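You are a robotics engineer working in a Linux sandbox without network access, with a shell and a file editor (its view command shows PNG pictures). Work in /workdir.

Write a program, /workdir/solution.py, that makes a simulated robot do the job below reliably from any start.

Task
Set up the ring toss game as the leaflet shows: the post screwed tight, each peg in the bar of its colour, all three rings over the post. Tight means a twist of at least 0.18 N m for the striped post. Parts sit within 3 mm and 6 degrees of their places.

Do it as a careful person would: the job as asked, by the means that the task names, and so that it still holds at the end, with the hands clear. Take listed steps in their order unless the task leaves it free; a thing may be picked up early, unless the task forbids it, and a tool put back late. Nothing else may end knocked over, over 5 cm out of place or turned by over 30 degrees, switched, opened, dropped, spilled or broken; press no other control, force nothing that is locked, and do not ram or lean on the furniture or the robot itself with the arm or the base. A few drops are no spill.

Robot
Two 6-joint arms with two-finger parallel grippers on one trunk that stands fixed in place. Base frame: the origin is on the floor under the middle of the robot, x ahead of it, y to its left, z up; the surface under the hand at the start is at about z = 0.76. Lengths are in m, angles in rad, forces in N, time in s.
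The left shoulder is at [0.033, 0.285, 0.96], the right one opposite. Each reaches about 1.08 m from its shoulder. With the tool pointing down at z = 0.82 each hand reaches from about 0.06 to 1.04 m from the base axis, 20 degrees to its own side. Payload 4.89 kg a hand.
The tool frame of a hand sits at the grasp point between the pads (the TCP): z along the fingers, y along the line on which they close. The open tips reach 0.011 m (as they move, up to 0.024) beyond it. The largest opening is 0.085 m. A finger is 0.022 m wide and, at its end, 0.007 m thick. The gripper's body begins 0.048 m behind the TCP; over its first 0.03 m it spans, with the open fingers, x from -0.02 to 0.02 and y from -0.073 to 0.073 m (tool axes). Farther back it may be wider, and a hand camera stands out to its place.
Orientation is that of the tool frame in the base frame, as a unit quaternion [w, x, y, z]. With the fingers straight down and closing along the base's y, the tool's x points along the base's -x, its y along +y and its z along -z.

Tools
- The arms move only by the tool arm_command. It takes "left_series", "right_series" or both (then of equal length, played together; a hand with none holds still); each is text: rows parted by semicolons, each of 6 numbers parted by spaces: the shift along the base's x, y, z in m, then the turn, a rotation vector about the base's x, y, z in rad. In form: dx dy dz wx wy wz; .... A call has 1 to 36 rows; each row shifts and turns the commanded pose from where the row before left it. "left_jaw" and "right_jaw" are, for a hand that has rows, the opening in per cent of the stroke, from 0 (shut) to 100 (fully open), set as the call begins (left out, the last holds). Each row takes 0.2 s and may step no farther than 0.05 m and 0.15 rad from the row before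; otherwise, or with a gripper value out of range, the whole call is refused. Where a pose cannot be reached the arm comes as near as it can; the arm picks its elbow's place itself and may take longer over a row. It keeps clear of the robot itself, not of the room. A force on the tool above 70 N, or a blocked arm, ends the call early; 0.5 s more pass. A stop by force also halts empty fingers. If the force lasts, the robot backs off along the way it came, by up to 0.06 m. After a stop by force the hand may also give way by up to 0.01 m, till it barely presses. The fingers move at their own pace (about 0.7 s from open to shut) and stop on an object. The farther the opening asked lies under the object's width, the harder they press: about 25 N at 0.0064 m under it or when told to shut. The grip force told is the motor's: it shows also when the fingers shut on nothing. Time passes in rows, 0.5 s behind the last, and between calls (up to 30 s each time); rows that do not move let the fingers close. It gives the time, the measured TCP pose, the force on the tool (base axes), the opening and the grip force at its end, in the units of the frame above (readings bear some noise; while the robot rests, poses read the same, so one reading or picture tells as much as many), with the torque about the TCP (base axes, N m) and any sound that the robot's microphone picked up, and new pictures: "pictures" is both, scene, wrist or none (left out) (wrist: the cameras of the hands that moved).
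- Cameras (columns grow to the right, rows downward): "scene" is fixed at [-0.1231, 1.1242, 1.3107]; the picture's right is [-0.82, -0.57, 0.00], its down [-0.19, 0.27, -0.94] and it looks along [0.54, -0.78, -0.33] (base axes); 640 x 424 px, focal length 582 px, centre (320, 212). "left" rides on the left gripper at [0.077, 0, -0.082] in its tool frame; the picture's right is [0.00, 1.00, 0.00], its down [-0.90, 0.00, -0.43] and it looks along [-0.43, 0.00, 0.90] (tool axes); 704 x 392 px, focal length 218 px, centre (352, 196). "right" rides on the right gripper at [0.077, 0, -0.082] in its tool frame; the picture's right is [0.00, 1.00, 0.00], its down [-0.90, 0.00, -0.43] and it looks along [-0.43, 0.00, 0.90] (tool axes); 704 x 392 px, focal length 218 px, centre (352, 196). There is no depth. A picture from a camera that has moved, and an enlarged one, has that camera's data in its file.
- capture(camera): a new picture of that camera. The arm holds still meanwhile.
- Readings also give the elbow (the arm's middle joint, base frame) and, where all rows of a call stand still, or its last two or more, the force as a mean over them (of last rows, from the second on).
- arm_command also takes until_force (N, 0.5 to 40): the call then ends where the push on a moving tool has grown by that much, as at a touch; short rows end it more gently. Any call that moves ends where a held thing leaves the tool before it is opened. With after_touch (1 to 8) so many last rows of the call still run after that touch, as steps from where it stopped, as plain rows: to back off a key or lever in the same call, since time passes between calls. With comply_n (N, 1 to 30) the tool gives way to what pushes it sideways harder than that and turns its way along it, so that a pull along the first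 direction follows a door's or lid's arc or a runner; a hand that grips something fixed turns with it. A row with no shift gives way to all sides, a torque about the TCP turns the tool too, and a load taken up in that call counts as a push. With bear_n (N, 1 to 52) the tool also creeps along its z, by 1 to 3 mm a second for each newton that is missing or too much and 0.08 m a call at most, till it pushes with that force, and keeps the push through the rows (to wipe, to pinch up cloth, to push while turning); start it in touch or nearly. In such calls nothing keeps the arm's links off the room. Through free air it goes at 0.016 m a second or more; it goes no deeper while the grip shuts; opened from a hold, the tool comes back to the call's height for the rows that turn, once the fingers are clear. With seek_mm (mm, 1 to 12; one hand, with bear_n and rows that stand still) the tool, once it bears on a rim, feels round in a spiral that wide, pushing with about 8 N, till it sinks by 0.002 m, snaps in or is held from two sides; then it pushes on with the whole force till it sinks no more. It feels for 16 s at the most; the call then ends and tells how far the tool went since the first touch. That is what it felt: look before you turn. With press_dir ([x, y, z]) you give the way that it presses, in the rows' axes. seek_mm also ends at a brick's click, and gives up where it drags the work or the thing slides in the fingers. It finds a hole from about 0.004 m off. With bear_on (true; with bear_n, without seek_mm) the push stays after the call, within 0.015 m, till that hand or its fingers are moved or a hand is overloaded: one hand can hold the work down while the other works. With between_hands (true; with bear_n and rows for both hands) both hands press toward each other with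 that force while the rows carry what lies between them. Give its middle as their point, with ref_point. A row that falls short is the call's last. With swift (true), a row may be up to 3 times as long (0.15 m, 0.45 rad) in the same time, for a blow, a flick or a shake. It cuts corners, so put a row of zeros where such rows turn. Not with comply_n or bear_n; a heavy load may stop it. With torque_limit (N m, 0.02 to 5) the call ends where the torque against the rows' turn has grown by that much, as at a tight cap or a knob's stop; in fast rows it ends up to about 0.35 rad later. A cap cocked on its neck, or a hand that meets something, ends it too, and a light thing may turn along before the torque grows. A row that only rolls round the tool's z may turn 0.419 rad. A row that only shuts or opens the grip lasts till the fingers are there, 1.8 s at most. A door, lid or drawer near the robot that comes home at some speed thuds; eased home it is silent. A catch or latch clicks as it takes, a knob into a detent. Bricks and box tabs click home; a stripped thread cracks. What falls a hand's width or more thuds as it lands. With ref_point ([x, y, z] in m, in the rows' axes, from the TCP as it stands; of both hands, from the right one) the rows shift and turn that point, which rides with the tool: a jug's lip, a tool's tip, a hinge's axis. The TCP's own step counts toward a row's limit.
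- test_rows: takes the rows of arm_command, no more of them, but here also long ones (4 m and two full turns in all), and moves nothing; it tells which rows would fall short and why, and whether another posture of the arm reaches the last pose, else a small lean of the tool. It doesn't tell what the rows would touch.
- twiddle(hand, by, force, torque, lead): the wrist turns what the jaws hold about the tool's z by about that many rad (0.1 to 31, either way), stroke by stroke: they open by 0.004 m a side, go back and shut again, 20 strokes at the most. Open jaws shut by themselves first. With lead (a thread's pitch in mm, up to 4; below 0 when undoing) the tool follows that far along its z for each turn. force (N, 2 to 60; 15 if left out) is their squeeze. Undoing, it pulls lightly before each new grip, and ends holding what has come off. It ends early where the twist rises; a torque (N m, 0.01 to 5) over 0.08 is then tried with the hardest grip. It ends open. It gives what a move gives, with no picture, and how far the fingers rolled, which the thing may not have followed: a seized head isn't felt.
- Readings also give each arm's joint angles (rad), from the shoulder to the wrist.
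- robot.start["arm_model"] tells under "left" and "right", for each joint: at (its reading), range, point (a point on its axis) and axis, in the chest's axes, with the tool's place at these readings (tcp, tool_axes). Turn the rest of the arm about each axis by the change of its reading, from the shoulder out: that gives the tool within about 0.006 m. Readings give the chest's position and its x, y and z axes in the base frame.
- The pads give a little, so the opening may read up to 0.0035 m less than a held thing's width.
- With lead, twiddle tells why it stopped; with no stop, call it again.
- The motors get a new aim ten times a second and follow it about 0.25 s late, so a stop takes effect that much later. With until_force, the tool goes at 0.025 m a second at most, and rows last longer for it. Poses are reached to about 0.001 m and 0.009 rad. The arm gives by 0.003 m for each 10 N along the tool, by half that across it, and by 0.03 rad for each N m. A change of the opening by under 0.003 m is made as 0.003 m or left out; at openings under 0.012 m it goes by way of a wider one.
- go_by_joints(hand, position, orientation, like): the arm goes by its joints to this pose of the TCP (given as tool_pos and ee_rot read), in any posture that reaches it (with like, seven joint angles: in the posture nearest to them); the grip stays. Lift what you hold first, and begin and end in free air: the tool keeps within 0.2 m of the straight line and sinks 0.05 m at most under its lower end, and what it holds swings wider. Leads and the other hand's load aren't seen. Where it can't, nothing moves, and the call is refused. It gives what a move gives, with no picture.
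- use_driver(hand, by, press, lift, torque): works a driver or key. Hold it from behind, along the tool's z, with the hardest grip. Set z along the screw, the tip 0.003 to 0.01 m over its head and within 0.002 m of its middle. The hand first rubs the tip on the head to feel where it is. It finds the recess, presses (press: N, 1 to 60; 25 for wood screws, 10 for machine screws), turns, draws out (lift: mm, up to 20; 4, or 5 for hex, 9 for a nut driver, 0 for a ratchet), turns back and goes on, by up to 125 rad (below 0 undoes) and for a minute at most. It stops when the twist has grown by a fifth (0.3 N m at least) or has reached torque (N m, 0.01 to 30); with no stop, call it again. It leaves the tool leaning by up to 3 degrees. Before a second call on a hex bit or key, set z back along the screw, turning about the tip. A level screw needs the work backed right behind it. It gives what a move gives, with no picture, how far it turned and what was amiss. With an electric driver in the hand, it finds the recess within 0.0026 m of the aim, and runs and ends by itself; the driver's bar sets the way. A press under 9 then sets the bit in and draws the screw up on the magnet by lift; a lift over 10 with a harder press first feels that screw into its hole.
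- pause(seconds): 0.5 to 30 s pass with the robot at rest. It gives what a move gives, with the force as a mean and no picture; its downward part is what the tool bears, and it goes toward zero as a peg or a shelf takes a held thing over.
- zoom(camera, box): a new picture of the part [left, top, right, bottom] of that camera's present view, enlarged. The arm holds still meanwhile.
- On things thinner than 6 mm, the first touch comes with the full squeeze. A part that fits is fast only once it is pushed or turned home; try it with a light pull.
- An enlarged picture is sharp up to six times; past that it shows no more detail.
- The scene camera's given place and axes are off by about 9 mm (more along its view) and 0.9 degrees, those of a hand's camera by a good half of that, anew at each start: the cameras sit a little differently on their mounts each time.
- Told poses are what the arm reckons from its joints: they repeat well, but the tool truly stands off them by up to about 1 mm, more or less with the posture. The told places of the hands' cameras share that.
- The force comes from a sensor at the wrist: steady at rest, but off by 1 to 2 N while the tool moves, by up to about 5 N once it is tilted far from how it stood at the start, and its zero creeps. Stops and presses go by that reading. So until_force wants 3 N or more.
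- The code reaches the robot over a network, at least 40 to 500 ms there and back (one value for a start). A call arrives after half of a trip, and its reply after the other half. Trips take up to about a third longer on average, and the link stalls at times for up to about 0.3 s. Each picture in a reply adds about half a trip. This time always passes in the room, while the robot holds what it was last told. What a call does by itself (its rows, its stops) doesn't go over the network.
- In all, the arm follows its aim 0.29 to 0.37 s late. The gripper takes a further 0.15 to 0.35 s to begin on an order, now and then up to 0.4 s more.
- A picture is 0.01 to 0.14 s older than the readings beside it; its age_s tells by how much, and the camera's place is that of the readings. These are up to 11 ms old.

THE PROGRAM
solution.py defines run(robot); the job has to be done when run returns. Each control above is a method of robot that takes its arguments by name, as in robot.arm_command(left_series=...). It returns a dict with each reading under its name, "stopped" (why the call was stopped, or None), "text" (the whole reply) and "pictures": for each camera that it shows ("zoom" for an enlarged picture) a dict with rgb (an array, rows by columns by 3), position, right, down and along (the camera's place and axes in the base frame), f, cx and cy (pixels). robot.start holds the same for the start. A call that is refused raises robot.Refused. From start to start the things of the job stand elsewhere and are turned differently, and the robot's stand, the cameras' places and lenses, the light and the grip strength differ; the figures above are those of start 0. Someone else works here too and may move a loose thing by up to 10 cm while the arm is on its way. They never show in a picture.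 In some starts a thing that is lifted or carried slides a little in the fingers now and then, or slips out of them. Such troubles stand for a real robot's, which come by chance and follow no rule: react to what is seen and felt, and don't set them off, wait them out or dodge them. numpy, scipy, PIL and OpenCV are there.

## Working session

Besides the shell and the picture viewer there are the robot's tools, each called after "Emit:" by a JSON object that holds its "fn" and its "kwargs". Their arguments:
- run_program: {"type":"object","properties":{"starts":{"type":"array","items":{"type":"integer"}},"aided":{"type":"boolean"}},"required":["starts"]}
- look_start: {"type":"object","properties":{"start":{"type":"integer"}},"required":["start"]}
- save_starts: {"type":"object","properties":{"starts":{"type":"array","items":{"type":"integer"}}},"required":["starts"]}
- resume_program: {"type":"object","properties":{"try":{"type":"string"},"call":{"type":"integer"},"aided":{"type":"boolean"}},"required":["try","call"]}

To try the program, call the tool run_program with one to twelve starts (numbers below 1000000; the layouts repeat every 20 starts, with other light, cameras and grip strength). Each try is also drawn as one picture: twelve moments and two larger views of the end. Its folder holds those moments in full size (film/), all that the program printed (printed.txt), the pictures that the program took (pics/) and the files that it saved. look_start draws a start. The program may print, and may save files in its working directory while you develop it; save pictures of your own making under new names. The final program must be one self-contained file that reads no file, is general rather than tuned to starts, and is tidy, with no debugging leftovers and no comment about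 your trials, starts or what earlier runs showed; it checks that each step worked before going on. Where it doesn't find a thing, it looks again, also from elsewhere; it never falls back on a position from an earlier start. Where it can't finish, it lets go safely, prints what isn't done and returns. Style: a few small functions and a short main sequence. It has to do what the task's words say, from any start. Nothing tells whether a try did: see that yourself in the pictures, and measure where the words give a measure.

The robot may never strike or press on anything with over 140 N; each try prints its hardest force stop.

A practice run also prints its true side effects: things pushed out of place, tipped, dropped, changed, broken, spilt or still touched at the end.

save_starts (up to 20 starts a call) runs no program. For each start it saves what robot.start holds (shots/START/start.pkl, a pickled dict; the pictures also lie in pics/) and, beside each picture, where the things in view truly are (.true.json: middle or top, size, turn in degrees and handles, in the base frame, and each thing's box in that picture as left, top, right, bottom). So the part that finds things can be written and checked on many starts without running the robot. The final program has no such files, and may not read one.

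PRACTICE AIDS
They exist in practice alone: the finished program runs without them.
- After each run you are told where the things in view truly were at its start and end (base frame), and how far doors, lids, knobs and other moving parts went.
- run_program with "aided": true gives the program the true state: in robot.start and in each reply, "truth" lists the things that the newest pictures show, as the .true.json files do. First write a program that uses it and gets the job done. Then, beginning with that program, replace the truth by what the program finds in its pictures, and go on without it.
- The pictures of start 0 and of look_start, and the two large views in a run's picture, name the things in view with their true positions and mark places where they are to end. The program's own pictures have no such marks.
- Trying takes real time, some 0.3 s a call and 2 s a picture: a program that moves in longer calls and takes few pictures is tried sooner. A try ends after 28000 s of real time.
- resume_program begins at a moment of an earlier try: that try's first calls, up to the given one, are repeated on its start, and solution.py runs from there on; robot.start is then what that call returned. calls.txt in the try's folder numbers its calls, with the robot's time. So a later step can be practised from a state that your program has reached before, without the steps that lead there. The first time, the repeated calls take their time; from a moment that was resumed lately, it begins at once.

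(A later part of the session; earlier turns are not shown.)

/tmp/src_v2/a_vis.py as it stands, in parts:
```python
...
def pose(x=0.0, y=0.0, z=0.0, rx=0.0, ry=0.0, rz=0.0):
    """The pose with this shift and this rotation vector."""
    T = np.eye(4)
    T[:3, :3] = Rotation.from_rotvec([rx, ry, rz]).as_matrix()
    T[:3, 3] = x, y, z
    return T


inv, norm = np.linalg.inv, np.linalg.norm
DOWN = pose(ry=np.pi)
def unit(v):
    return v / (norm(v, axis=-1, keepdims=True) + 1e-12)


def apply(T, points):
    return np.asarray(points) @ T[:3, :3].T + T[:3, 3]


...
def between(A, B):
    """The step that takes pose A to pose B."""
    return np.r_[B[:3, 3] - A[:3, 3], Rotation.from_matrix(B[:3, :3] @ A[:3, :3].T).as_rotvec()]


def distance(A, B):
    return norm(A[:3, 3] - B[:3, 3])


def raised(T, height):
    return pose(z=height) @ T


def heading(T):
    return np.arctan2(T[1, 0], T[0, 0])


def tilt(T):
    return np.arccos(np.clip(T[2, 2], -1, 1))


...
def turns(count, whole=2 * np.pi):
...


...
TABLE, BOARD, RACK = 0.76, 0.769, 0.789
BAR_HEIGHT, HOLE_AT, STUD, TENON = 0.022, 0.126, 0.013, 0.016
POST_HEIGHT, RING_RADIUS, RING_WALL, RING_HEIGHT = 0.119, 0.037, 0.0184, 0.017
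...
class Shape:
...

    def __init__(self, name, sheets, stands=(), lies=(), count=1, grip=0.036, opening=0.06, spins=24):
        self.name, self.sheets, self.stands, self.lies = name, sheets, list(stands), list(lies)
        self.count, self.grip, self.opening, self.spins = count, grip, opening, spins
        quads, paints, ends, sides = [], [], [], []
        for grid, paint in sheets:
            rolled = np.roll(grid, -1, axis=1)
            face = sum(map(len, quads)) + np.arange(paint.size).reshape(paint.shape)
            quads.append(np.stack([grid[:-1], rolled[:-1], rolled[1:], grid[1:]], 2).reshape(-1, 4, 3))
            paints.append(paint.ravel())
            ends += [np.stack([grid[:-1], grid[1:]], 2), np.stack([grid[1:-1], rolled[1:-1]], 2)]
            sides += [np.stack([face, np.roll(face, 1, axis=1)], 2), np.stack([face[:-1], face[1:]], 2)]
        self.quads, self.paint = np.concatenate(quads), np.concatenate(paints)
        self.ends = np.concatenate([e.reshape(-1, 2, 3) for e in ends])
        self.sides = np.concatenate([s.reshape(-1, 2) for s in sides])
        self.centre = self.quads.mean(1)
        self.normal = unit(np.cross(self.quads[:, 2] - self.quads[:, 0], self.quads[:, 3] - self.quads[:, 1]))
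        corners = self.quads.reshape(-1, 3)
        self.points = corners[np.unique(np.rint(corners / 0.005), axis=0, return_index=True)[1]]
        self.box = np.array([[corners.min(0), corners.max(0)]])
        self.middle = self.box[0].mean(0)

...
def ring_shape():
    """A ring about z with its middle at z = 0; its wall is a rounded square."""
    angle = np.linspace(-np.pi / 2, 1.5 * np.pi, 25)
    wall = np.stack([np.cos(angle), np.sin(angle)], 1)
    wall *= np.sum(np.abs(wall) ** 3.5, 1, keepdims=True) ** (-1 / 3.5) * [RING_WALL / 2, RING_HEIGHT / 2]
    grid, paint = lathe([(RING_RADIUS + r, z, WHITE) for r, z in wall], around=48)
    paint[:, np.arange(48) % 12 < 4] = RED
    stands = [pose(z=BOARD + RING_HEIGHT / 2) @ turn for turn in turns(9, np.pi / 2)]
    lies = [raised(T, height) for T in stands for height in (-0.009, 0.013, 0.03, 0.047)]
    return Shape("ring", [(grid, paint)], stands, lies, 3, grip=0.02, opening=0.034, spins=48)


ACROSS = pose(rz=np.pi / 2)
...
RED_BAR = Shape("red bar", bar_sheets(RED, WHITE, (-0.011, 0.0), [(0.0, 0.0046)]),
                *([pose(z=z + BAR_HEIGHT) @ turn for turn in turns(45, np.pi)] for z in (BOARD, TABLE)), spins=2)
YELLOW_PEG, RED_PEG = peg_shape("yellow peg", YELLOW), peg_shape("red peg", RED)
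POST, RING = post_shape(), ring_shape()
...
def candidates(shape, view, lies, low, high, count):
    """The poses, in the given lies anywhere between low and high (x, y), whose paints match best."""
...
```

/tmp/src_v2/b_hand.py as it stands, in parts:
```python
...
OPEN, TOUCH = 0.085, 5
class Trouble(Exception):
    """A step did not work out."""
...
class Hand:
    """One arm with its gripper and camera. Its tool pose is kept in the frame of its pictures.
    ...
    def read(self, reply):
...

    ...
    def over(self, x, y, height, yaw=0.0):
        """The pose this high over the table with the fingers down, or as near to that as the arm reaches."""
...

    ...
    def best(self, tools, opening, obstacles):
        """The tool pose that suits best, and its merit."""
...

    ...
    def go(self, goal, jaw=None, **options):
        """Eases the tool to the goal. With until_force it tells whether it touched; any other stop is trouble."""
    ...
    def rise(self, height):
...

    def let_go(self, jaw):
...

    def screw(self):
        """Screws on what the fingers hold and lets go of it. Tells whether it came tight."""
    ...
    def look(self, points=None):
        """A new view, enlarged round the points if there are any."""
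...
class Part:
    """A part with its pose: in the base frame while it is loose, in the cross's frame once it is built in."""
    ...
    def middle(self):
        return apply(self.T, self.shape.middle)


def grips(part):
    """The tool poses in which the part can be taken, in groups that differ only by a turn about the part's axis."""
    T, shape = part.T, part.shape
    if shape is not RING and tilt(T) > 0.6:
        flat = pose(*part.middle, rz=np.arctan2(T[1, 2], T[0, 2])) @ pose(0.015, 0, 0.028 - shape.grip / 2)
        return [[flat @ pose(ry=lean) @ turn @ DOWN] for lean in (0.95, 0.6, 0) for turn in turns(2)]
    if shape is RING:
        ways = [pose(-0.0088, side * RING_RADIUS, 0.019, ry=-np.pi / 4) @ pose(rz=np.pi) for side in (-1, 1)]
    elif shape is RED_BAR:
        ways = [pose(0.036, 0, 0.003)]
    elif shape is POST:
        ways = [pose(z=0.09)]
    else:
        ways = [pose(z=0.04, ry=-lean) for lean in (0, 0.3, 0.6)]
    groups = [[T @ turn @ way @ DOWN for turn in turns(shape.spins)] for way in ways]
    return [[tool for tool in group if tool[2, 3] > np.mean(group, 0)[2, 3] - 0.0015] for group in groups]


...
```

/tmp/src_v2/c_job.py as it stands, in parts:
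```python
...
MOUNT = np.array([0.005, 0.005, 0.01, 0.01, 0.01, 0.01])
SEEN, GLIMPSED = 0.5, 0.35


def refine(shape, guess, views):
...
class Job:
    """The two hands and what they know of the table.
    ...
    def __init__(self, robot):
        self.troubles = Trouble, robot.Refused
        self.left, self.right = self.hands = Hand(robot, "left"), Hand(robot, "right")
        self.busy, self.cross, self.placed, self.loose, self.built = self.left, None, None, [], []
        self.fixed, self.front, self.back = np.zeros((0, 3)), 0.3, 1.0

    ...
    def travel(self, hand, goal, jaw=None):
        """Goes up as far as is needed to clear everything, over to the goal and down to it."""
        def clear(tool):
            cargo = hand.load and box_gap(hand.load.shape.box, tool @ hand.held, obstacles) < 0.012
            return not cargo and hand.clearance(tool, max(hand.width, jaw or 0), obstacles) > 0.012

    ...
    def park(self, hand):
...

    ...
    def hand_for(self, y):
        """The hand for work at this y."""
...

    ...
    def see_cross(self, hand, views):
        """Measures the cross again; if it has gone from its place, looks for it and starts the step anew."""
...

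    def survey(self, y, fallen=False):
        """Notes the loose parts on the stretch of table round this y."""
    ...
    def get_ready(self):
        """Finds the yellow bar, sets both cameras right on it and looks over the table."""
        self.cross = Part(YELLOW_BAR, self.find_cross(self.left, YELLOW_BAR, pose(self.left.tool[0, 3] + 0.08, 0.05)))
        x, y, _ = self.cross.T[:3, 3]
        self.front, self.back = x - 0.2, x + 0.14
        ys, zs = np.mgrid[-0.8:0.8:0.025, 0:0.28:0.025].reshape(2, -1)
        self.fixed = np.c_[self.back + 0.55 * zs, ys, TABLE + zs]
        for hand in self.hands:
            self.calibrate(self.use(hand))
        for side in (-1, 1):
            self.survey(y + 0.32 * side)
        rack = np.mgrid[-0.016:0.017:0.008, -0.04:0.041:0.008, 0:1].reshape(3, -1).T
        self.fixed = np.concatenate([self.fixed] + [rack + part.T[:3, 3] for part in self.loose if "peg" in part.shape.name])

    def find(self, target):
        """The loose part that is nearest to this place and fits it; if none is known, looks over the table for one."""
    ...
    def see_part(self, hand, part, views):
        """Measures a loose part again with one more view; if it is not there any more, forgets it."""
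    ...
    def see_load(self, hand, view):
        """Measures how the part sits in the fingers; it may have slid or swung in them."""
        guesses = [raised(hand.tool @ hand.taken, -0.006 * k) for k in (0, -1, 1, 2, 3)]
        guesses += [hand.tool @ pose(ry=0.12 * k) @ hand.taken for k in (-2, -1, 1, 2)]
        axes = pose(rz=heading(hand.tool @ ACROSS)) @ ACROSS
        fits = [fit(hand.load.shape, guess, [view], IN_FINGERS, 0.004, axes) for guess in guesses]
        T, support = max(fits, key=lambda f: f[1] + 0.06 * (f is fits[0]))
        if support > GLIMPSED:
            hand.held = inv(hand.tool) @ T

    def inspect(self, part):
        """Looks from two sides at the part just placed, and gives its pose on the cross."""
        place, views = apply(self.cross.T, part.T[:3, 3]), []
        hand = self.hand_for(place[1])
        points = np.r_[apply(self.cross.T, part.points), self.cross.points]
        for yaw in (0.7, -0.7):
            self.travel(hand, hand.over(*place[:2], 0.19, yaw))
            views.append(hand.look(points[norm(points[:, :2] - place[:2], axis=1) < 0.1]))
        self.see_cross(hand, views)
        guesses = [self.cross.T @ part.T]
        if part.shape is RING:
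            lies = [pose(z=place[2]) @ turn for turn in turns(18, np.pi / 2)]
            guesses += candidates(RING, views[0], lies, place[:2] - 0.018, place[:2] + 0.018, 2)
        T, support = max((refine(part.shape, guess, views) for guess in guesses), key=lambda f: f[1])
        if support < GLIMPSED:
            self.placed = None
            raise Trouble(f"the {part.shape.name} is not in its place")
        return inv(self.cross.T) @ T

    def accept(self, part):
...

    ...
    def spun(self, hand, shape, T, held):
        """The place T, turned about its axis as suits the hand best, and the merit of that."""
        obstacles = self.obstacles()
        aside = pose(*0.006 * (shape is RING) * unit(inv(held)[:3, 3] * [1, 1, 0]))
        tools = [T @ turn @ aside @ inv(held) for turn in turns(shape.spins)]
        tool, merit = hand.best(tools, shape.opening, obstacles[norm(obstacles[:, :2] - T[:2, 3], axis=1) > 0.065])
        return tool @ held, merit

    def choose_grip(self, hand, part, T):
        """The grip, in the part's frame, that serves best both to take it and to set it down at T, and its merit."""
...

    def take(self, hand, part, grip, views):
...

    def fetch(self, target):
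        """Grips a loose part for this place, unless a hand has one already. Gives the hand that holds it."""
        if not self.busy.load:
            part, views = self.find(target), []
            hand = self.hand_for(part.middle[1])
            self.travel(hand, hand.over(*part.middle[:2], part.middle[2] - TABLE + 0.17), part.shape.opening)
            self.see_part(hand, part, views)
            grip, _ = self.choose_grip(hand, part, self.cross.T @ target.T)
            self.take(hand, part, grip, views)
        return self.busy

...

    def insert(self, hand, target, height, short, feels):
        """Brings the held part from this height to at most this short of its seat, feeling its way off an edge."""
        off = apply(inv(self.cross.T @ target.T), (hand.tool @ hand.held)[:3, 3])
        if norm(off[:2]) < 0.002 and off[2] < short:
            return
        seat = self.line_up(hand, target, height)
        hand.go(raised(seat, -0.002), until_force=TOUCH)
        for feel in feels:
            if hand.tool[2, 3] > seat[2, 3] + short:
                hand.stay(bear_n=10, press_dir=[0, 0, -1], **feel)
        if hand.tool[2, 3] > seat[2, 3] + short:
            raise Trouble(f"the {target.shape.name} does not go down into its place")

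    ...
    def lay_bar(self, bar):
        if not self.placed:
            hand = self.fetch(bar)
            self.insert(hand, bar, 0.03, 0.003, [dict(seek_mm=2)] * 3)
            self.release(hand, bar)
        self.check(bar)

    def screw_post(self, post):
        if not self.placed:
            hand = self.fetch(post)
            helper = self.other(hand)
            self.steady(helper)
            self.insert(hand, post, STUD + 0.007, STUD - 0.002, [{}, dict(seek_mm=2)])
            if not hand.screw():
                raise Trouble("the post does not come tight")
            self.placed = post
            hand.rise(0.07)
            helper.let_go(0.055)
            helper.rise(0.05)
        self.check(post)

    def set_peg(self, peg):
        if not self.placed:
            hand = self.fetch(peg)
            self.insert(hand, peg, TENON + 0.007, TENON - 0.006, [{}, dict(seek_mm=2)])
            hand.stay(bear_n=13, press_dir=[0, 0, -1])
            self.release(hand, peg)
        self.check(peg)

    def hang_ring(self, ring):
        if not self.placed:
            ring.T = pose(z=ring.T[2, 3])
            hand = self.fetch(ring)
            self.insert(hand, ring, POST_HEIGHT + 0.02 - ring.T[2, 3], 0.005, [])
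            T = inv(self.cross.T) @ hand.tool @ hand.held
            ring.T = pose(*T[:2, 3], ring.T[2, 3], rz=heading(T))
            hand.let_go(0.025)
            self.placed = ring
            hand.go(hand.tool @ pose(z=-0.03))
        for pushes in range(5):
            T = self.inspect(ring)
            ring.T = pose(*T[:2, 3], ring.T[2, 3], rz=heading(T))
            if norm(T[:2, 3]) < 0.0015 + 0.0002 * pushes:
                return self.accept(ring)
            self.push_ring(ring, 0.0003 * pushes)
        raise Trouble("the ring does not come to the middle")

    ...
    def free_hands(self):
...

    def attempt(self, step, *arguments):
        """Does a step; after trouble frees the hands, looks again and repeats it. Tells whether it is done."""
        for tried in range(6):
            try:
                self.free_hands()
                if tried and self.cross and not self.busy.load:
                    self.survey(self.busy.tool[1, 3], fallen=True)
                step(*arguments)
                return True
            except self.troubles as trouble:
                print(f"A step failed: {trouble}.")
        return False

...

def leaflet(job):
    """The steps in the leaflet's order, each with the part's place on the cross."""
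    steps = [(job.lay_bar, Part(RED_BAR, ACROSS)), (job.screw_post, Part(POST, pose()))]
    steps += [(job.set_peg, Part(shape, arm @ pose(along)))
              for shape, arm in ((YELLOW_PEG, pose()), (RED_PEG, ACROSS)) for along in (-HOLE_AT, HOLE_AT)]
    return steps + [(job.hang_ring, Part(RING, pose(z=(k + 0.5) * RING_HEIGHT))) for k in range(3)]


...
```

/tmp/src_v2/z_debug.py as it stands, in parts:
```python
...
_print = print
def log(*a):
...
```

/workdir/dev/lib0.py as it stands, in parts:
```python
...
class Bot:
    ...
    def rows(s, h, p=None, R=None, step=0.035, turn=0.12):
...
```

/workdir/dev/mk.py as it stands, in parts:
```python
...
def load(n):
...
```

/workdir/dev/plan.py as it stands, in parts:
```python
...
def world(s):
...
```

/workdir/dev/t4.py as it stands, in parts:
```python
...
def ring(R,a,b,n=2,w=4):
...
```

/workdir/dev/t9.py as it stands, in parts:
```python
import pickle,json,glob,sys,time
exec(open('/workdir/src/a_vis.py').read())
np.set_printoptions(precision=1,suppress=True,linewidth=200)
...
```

View /workdir/dev/a.png

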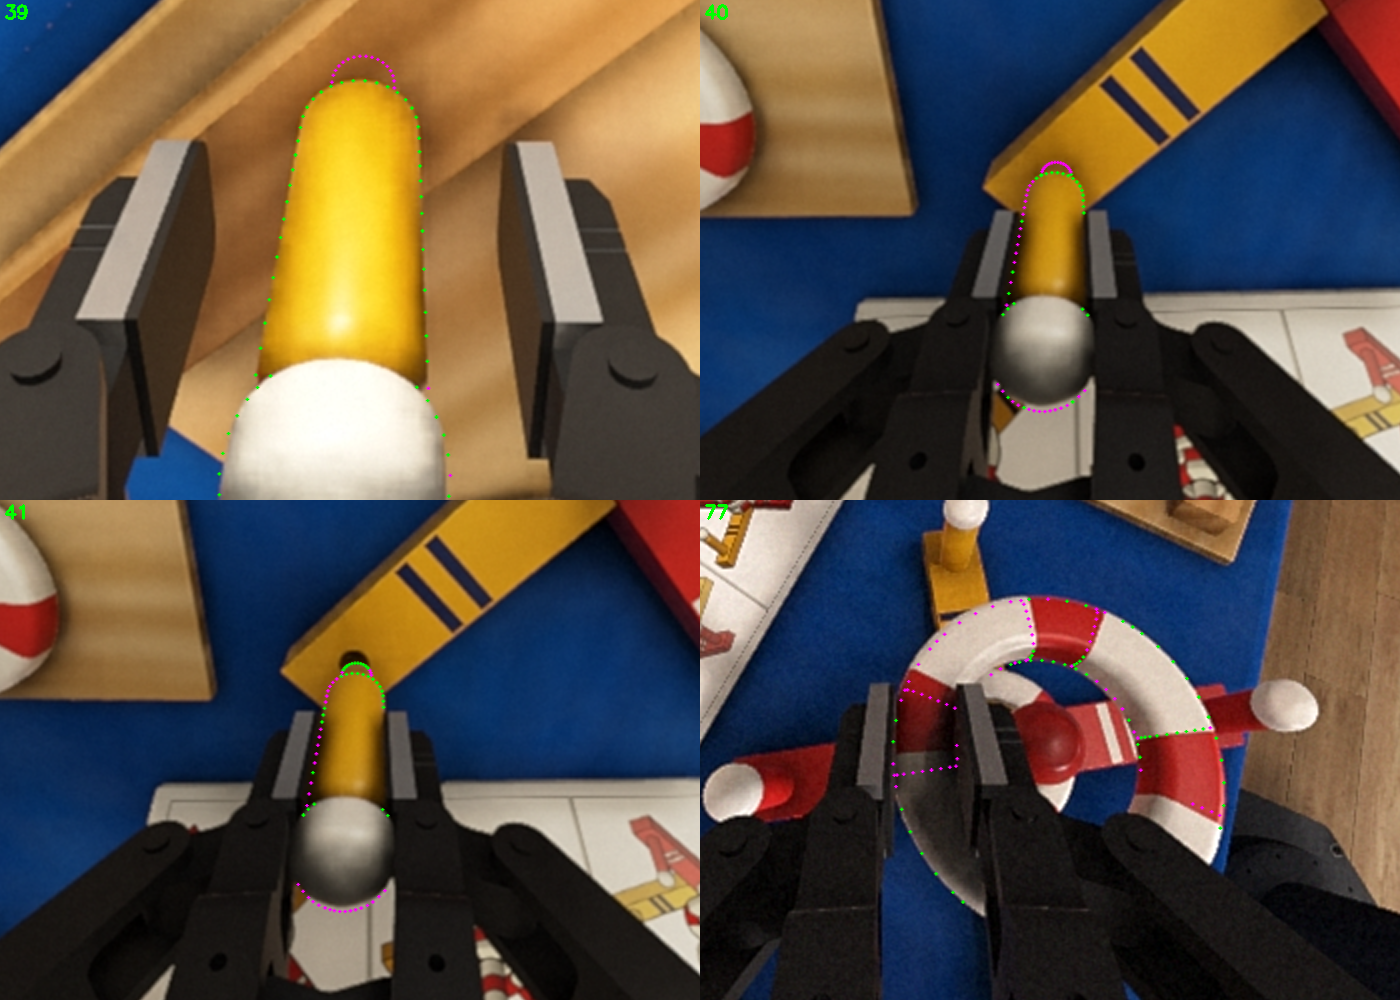

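```bash
cd /workdir; python3 - <<'E'
p='/workdir/src/a_vis.py'; s=open(p).read()
s=s.replace("opening=0.06, spins=24):","opening=0.06, spins=48):").replace("opening=0.034, spins=48)","opening=0.034)")
open(p,'w').write(s)

p='/workdir/src/c_job.py'; s=open(p).read()
s=s.replace("obstacles) < 0.012\n","obstacles) < 0.02\n")
s=s.replace("self.fixed, self.front, self.back = np.zeros((0, 3)), 0.3, 1.0","self.fixed, self.front, self.back, self.under_way = np.zeros((0, 3)), 0.3, 1.0, False")
s=s.replace('''if "peg" in part.shape.name])
''','''if "peg" in part.shape.name])
        self.under_way = True
''')
s=s.replace('''        guesses += [hand.tool @ pose(ry=0.12 * k) @ hand.taken for k in (-2, -1, 1, 2)]
        axes = pose(rz=heading(hand.tool @ ACROSS)) @ ACROSS
''','''        axes = pose(rz=heading(hand.tool @ ACROSS)) @ ACROSS
        guesses += [pose(*0.005 * k * axes[:3, 0]) @ guesses[0] for k in (-1, 1)]
        guesses += [hand.tool @ pose(ry=0.12 * k) @ hand.taken for k in (-2, -1, 1, 2)]
''')
s=s.replace('''        obstacles = self.obstacles()
        aside = pose(*0.006 * (shape is RING) * unit(inv(held)[:3, 3] * [1, 1, 0]))
        tools = [T @ turn @ aside @ inv(held) for turn in turns(shape.spins)]
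        tool, merit = hand.best(tools, shape.opening, obstacles[norm(obstacles[:, :2] - T[:2, 3], axis=1) > 0.065])
''','''        aside = pose(*0.009 * (shape is RING) * unit(apply(inv(held), [0, 0, -0.035]) * [1, 1, 0]))
        tools, obstacles = [T @ turn @ aside @ inv(held) for turn in turns(shape.spins)], self.obstacles()
        apart = norm(obstacles[:, :2] - apply(T, shape.middle)[:2], axis=1) > 0.065
        tool, merit = hand.best(tools, shape.opening, obstacles[apart])
''')
s=s.replace('''        """The place T, turned about its axis as suits the hand best, and the merit of that."""''','''        """The place T, turned about its axis as suits the hand best, and the merit of that.

        A ring's place is also set aside towards the gripper, which needs that room to pass down the post.
        """''')
a=s.index("    def fetch(self, target):"); b=s.index("    def insert(")
s=s[:a]+'''    def put_down(self, hand, T):
        """Sets the held part down at T, as a loose part."""
        part = Part(hand.load.shape, T)
        hand.rise(0.03)
        self.travel(hand, raised(T @ inv(hand.held), 0.025))
        hand.go(raised(hand.tool, -0.028), until_force=TOUCH)
        hand.let_go(part.shape.opening)
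        self.loose.append(part)
        hand.rise(0.06)

    def lay_anew(self, hand, part, place, views):
        """Lays a fallen peg or post between two arms of the cross, pointing so that it can be gripped for its place."""
        shape = part.shape
        lie = pose(z=shape.grip / 2 - BAR_HEIGHT, ry=np.pi / 2) @ pose(z=-shape.box[0, 0, 2])
        spots = [self.cross.T @ turn @ pose(0.036, 0.036, rz=yaw) @ lie for turn in turns(4) for yaw in (0.4, 0.8, 1.2)]
        spot = max(spots, key=lambda T: self.choose_grip(hand, Part(shape, T), place)[1])
        self.take(hand, part, self.choose_grip(hand, part, spot)[0], views)
        self.put_down(hand, self.spun(hand, shape, spot, hand.held)[0])

    def fetch(self, target):
        """Grips a loose part for this place, unless a hand has one already. Gives the hand that holds it."""
        for first in (True, False):
            if not self.busy.load:
                part, place, views = self.find(target), self.cross.T @ target.T, []
                hand = self.hand_for(part.middle[1])
                self.travel(hand, hand.over(*part.middle[:2], part.middle[2] - TABLE + 0.17), part.shape.opening)
                self.see_part(hand, part, views)
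                grip, merit = self.choose_grip(hand, part, place)
                if first and part.fallen and merit < -0.015:
                    self.lay_anew(hand, part, place, views)
                else:
                    self.take(hand, part, grip, views)
        return self.busy

    def line_up(self, hand, target, height):
        """Brings the held part this high over its place on the cross. Gives the tool pose that seats it."""
        def seat():
            return self.cross.T @ place @ inv(hand.held)

        place = inv(self.cross.T) @ self.spun(hand, target.shape, self.cross.T @ target.T, hand.held)[0]
        hand.rise(0.03)
        self.travel(hand, raised(seat(), height + 0.018))
        for _ in range(5):
            view = hand.look()
            self.see_cross(hand, [view])
            self.see_load(hand, view)
            error = between(hand.tool, raised(seat(), height))
            if norm(error[:2]) < 0.0006 and abs(error[2]) < 0.003 and norm(error[3:]) < 0.01:
                break
            hand.go(raised(seat(), height))
        return seat()

'''+s[b:]
s=s.replace('''            self.insert(hand, post, STUD + 0.007, STUD - 0.002, [{}, dict(seek_mm=2)])
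            if not hand.screw():''','''            self.insert(hand, post, STUD + 0.007, STUD - 0.002, FEELS)
            if norm(hand.held[:2, 3]) > 0.003 or tilt(hand.held @ DOWN) > 0.035:
                hand.let_go(POST.opening)
                raise Trouble("the post has to be gripped anew, along its axis")
            if not hand.screw():''')
s=s.replace("TENON - 0.006, [{}, dict(seek_mm=2)])","TENON - 0.006, FEELS)")
s=s.replace("SEEN, GLIMPSED = 0.5, 0.35\n","SEEN, GLIMPSED = 0.5, 0.35\nFEELS = [{}, {\"seek_mm\": 2}, {\"seek_mm\": 5}]\n")
s=s.replace("[dict(seek_mm=2)] * 3)","[{\"seek_mm\": 2}] * 3)")
a=s.index("    def hang_ring(self, ring):"); b=s.index("        for pushes in range(5):")
s=s[:a]+'''    def hang_ring(self, ring):
        if not self.placed:
            ring.T = pose(z=ring.T[2, 3])
            if not self.busy.load and distance(self.find(ring).T, self.cross.T @ ring.T) < 0.02:
                self.loose.remove(self.find(ring))
                self.placed = ring
            else:
                hand = self.fetch(ring)
                self.insert(hand, ring, POST_HEIGHT + 0.02 - ring.T[2, 3], 0.006, [])
                hand.let_go(0.025)
                self.placed = ring
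                hand.go(hand.tool @ pose(z=-0.03))
'''+s[b:]
s=s.replace('''        if part.shape is RING:
            lies = [pose(z=place[2]) @ turn for turn in turns(18, np.pi / 2)]
            guesses += candidates(RING, views[0], lies, place[:2] - 0.018, place[:2] + 0.018, 2)''','''        if part.shape is RING:
            lies = [pose(z=place[2]) @ turn for turn in turns(18, np.pi / 2)]
            guesses += [T for view in views for T in candidates(RING, view, lies, place[:2] - 0.018, place[:2] + 0.018, 2)]''')
a=s.index("    def attempt("); b=s.index("def leaflet(")
s=s[:a]+'''    def look_again(self):
        """Looks over the table where the working hand is, and at the cross."""
        if not self.busy.load:
            self.survey(self.busy.tool[1, 3], fallen=True)
        self.travel(self.busy, self.busy.over(*self.cross.T[:2, 3], 0.24))
        self.see_cross(self.busy, [self.busy.look()])

    def attempt(self, step, *arguments):
        """Does a step; after trouble frees the hands, looks again and repeats it. Tells whether it is done."""
        for tried in range(8):
            try:
                self.free_hands()
                if tried and self.under_way:
                    self.look_again()
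                step(*arguments)
                return True
            except self.troubles as trouble:
                print(f"A step failed: {trouble}.")
        return False

    def finish(self):
        """Puts back what is still held and takes the hands clear."""
        self.under_way = False
        if self.busy.load:
            self.put_down(self.busy, self.busy.load.T)
        for hand in self.hands if self.cross else ():
            self.park(hand)


'''+s[b:]
open(p,'w').write(s)

p='/workdir/src/b_hand.py'; s=open(p).read()
s=s.replace('''        return apply(self.T, self.shape.middle)

''','''        return apply(self.T, self.shape.middle)

    @property
    def fallen(self):
        """Whether it is a peg or the post, lying on its side."""
        return self.shape not in (RING, RED_BAR) and tilt(self.T) > 0.6

''',1)
s=s.replace("    if shape is not RING and tilt(T) > 0.6:","    if part.fallen:")
open(p,'w').write(s)
E
cat > dev/drop.py <<'E'
# debug only: each part is dropped once at a random moment of its way; failed steps are skipped
import random
SAB = {"armed": False}
_play = Hand.play
def play(self, rows, jaw=None, **options):
    if SAB["armed"] and self.load and not options and jaw is None and len(rows) > 3:
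        SAB["left"] -= 1
        if SAB["left"] <= 0:
            SAB["armed"] = False
            k = random.randint(1, len(rows) - 1)
            _play(self, rows[:k])
            log("DROP", self.load.shape.name, self.tool[:3, 3])
            load, self.load = self.load, None
            _play(self, np.zeros((4, 6)), load.shape.opening); self.load = load
            return _play(self, np.zeros((4, 6)), 0)
    return _play(self, rows, jaw, **options)
Hand.play = play
def _run(robot):
    random.seed(int(robot.start["left_tool_pos"][0] * 1e4) + SEED)
    job = Job(robot); job.attempt(job.get_ready); out = []
    for step, part in leaflet(job):
        SAB.update(armed=random.random() < CHANCE.get(part.shape.name, 1), left=random.choice([1, 2, 2, 3]))
        ok = job.attempt(step, part); SAB["armed"] = False
        out.append(part.shape.name + ("" if ok else " FAILED"))
        if not ok:
            if part.shape in (RED_BAR, POST, RING): break
            job.attempt(job.finish); job.under_way = True; job.placed = None
    job.attempt(job.finish); _print(out)
def print(*a): log("PRINT", *a)
SEED, CHANCE = 1, {"ring": 0.7}
E
sh dev/build.sh /workdir/dev/drop.py; cd dev; OMP_NUM_THREADS=1 python3 - <<'E'
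from plan import *
# planner on lying pegs: merit by heading, and the spots
for s in (0,14):
    j=world(s); st=leaflet(j)
    for _,p in st[:2]: j.accept(p)
    j.loose=[p for p in j.loose if p.shape not in (RED_BAR,POST)]
    x,y=j.cross.T[:2,3]; peg=j.find(st[2][1]); j.loose.remove(peg)
    for tg in (st[2][1],st[3][1]):
        place=j.cross.T@tg.T
        print(s,'heading',[round(j.choose_grip(j.right,Part(YELLOW_PEG,pose(x-0.0,y-0.2,0.78,rz=a)@pose(ry=np.pi/2)@pose(z=-.03)),place)[1]*1e3) for a in np.arange(12)*np.pi/6])
        shape=YELLOW_PEG; t=time.time()
        lie = pose(z=shape.grip / 2 - BAR_HEIGHT, ry=np.pi / 2) @ pose(z=-shape.box[0, 0, 2])
        spots = [j.cross.T @ turn @ pose(0.036, 0.036, rz=yaw) @ lie for turn in turns(4) for yaw in (0.4, 0.8, 1.2)]
        print('  spots',[(round(np.degrees(np.arctan2(T[1,2],T[0,2]))),round(j.choose_grip(j.right,Part(shape,T),place)[1]*1e3)) for T in spots],round(time.time()-t))
E
```

```text
1144 solution.py
0 heading [13, 2, 2, -1, -15, -12, -15, -10, -12, 6, 10, 14]
  spots [(-121, -6), (-98, -7), (-75, 2), (-31, -67), (-8, -70), (15, -128), (59, -65), (82, -52), (105, -66), (149, 0), (172, 15), (-165, 2)] 6
0 heading [16, 5, 5, 2, -15, -13, -15, -10, -10, 8, 13, 17]
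  spots [(-121, -5), (-98, -5), (-75, 3), (-31, -35), (-8, -38), (15, -128), (59, -33), (82, -21), (105, -34), (149, 0), (172, 16), (-165, 2)] 7
14 heading [-127, -129, -43, -9, -8, -16, -3, -1, -11, -1, -2, -3]
  spots [(-24, -1111), (-1, -1138), (22, -1236), (66, -1125), (89, -1096), (112, -1084), (156, 1), (179, 16), (-158, 2), (-114, 3), (-91, 17), (-68, 3)] 5
14 heading [-127, -129, -53, -10, -8, -16, -2, 0, -11, -1, -2, -5]
  spots [(-24, -1121), (-1, -1148), (22, -1236), (66, -1135), (89, -1106), (112, -1094), (156, 1), (179, 17), (-158, 3), (-114, 2), (-91, 16), (-68, 3)] 6
```

```bash
cd /workdir; ls; wc -l src/*; cat dev/build.sh; cat dev/drop.py
```

```text
dev
pics
runs
shots
solution.py
src
start0
  366 src/a_vis.py
  198 src/b_hand.py
  450 src/c_job.py
  100 src/z_debug.py
 1114 total
cd /workdir/src; if [ "$1" = final ]; then cat a_vis.py b_hand.py c_job.py > ../solution.py; else cat a_vis.py b_hand.py c_job.py z_debug.py $1 > ../solution.py; fi; cd ..; python3 -c "import solution" && wc -l solution.py; rm -rf __pycache__
# debug only: each part is dropped once at a random moment of its way; failed steps are skipped
import random
SAB = {"armed": False}
_play = Hand.play
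def play(self, rows, jaw=None, **options):
    if SAB["armed"] and self.load and not options and jaw is None and len(rows) > 3:
        SAB["left"] -= 1
        if SAB["left"] <= 0:
            SAB["armed"] = False
            k = random.randint(1, len(rows) - 1)
            _play(self, rows[:k])
            log("DROP", self.load.shape.name, self.tool[:3, 3])
            load, self.load = self.load, None
            _play(self, np.zeros((4, 6)), load.shape.opening); self.load = load
            return _play(self, np.zeros((4, 6)), 0)
    return _play(self, rows, jaw, **options)
Hand.play = play
def _run(robot):
    random.seed(int(robot.start["left_tool_pos"][0] * 1e4) + SEED)
    job = Job(robot); job.attempt(job.get_ready); out = []
    for step, part in leaflet(job):
        SAB.update(armed=random.random() < CHANCE.get(part.shape.name, 1), left=random.choice([1, 2, 2, 3]))
        ok = job.attempt(step, part); SAB["armed"] = False
        out.append(part.shape.name + ("" if ok else " FAILED"))
        if not ok:
            if part.shape in (RED_BAR, POST, RING): break
            job.attempt(job.finish); job.under_way = True; job.placed = None
    job.attempt(job.finish); _print(out)
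def print(*a): log("PRINT", *a)
SEED, CHANCE = 1, {"ring": 0.7}
```

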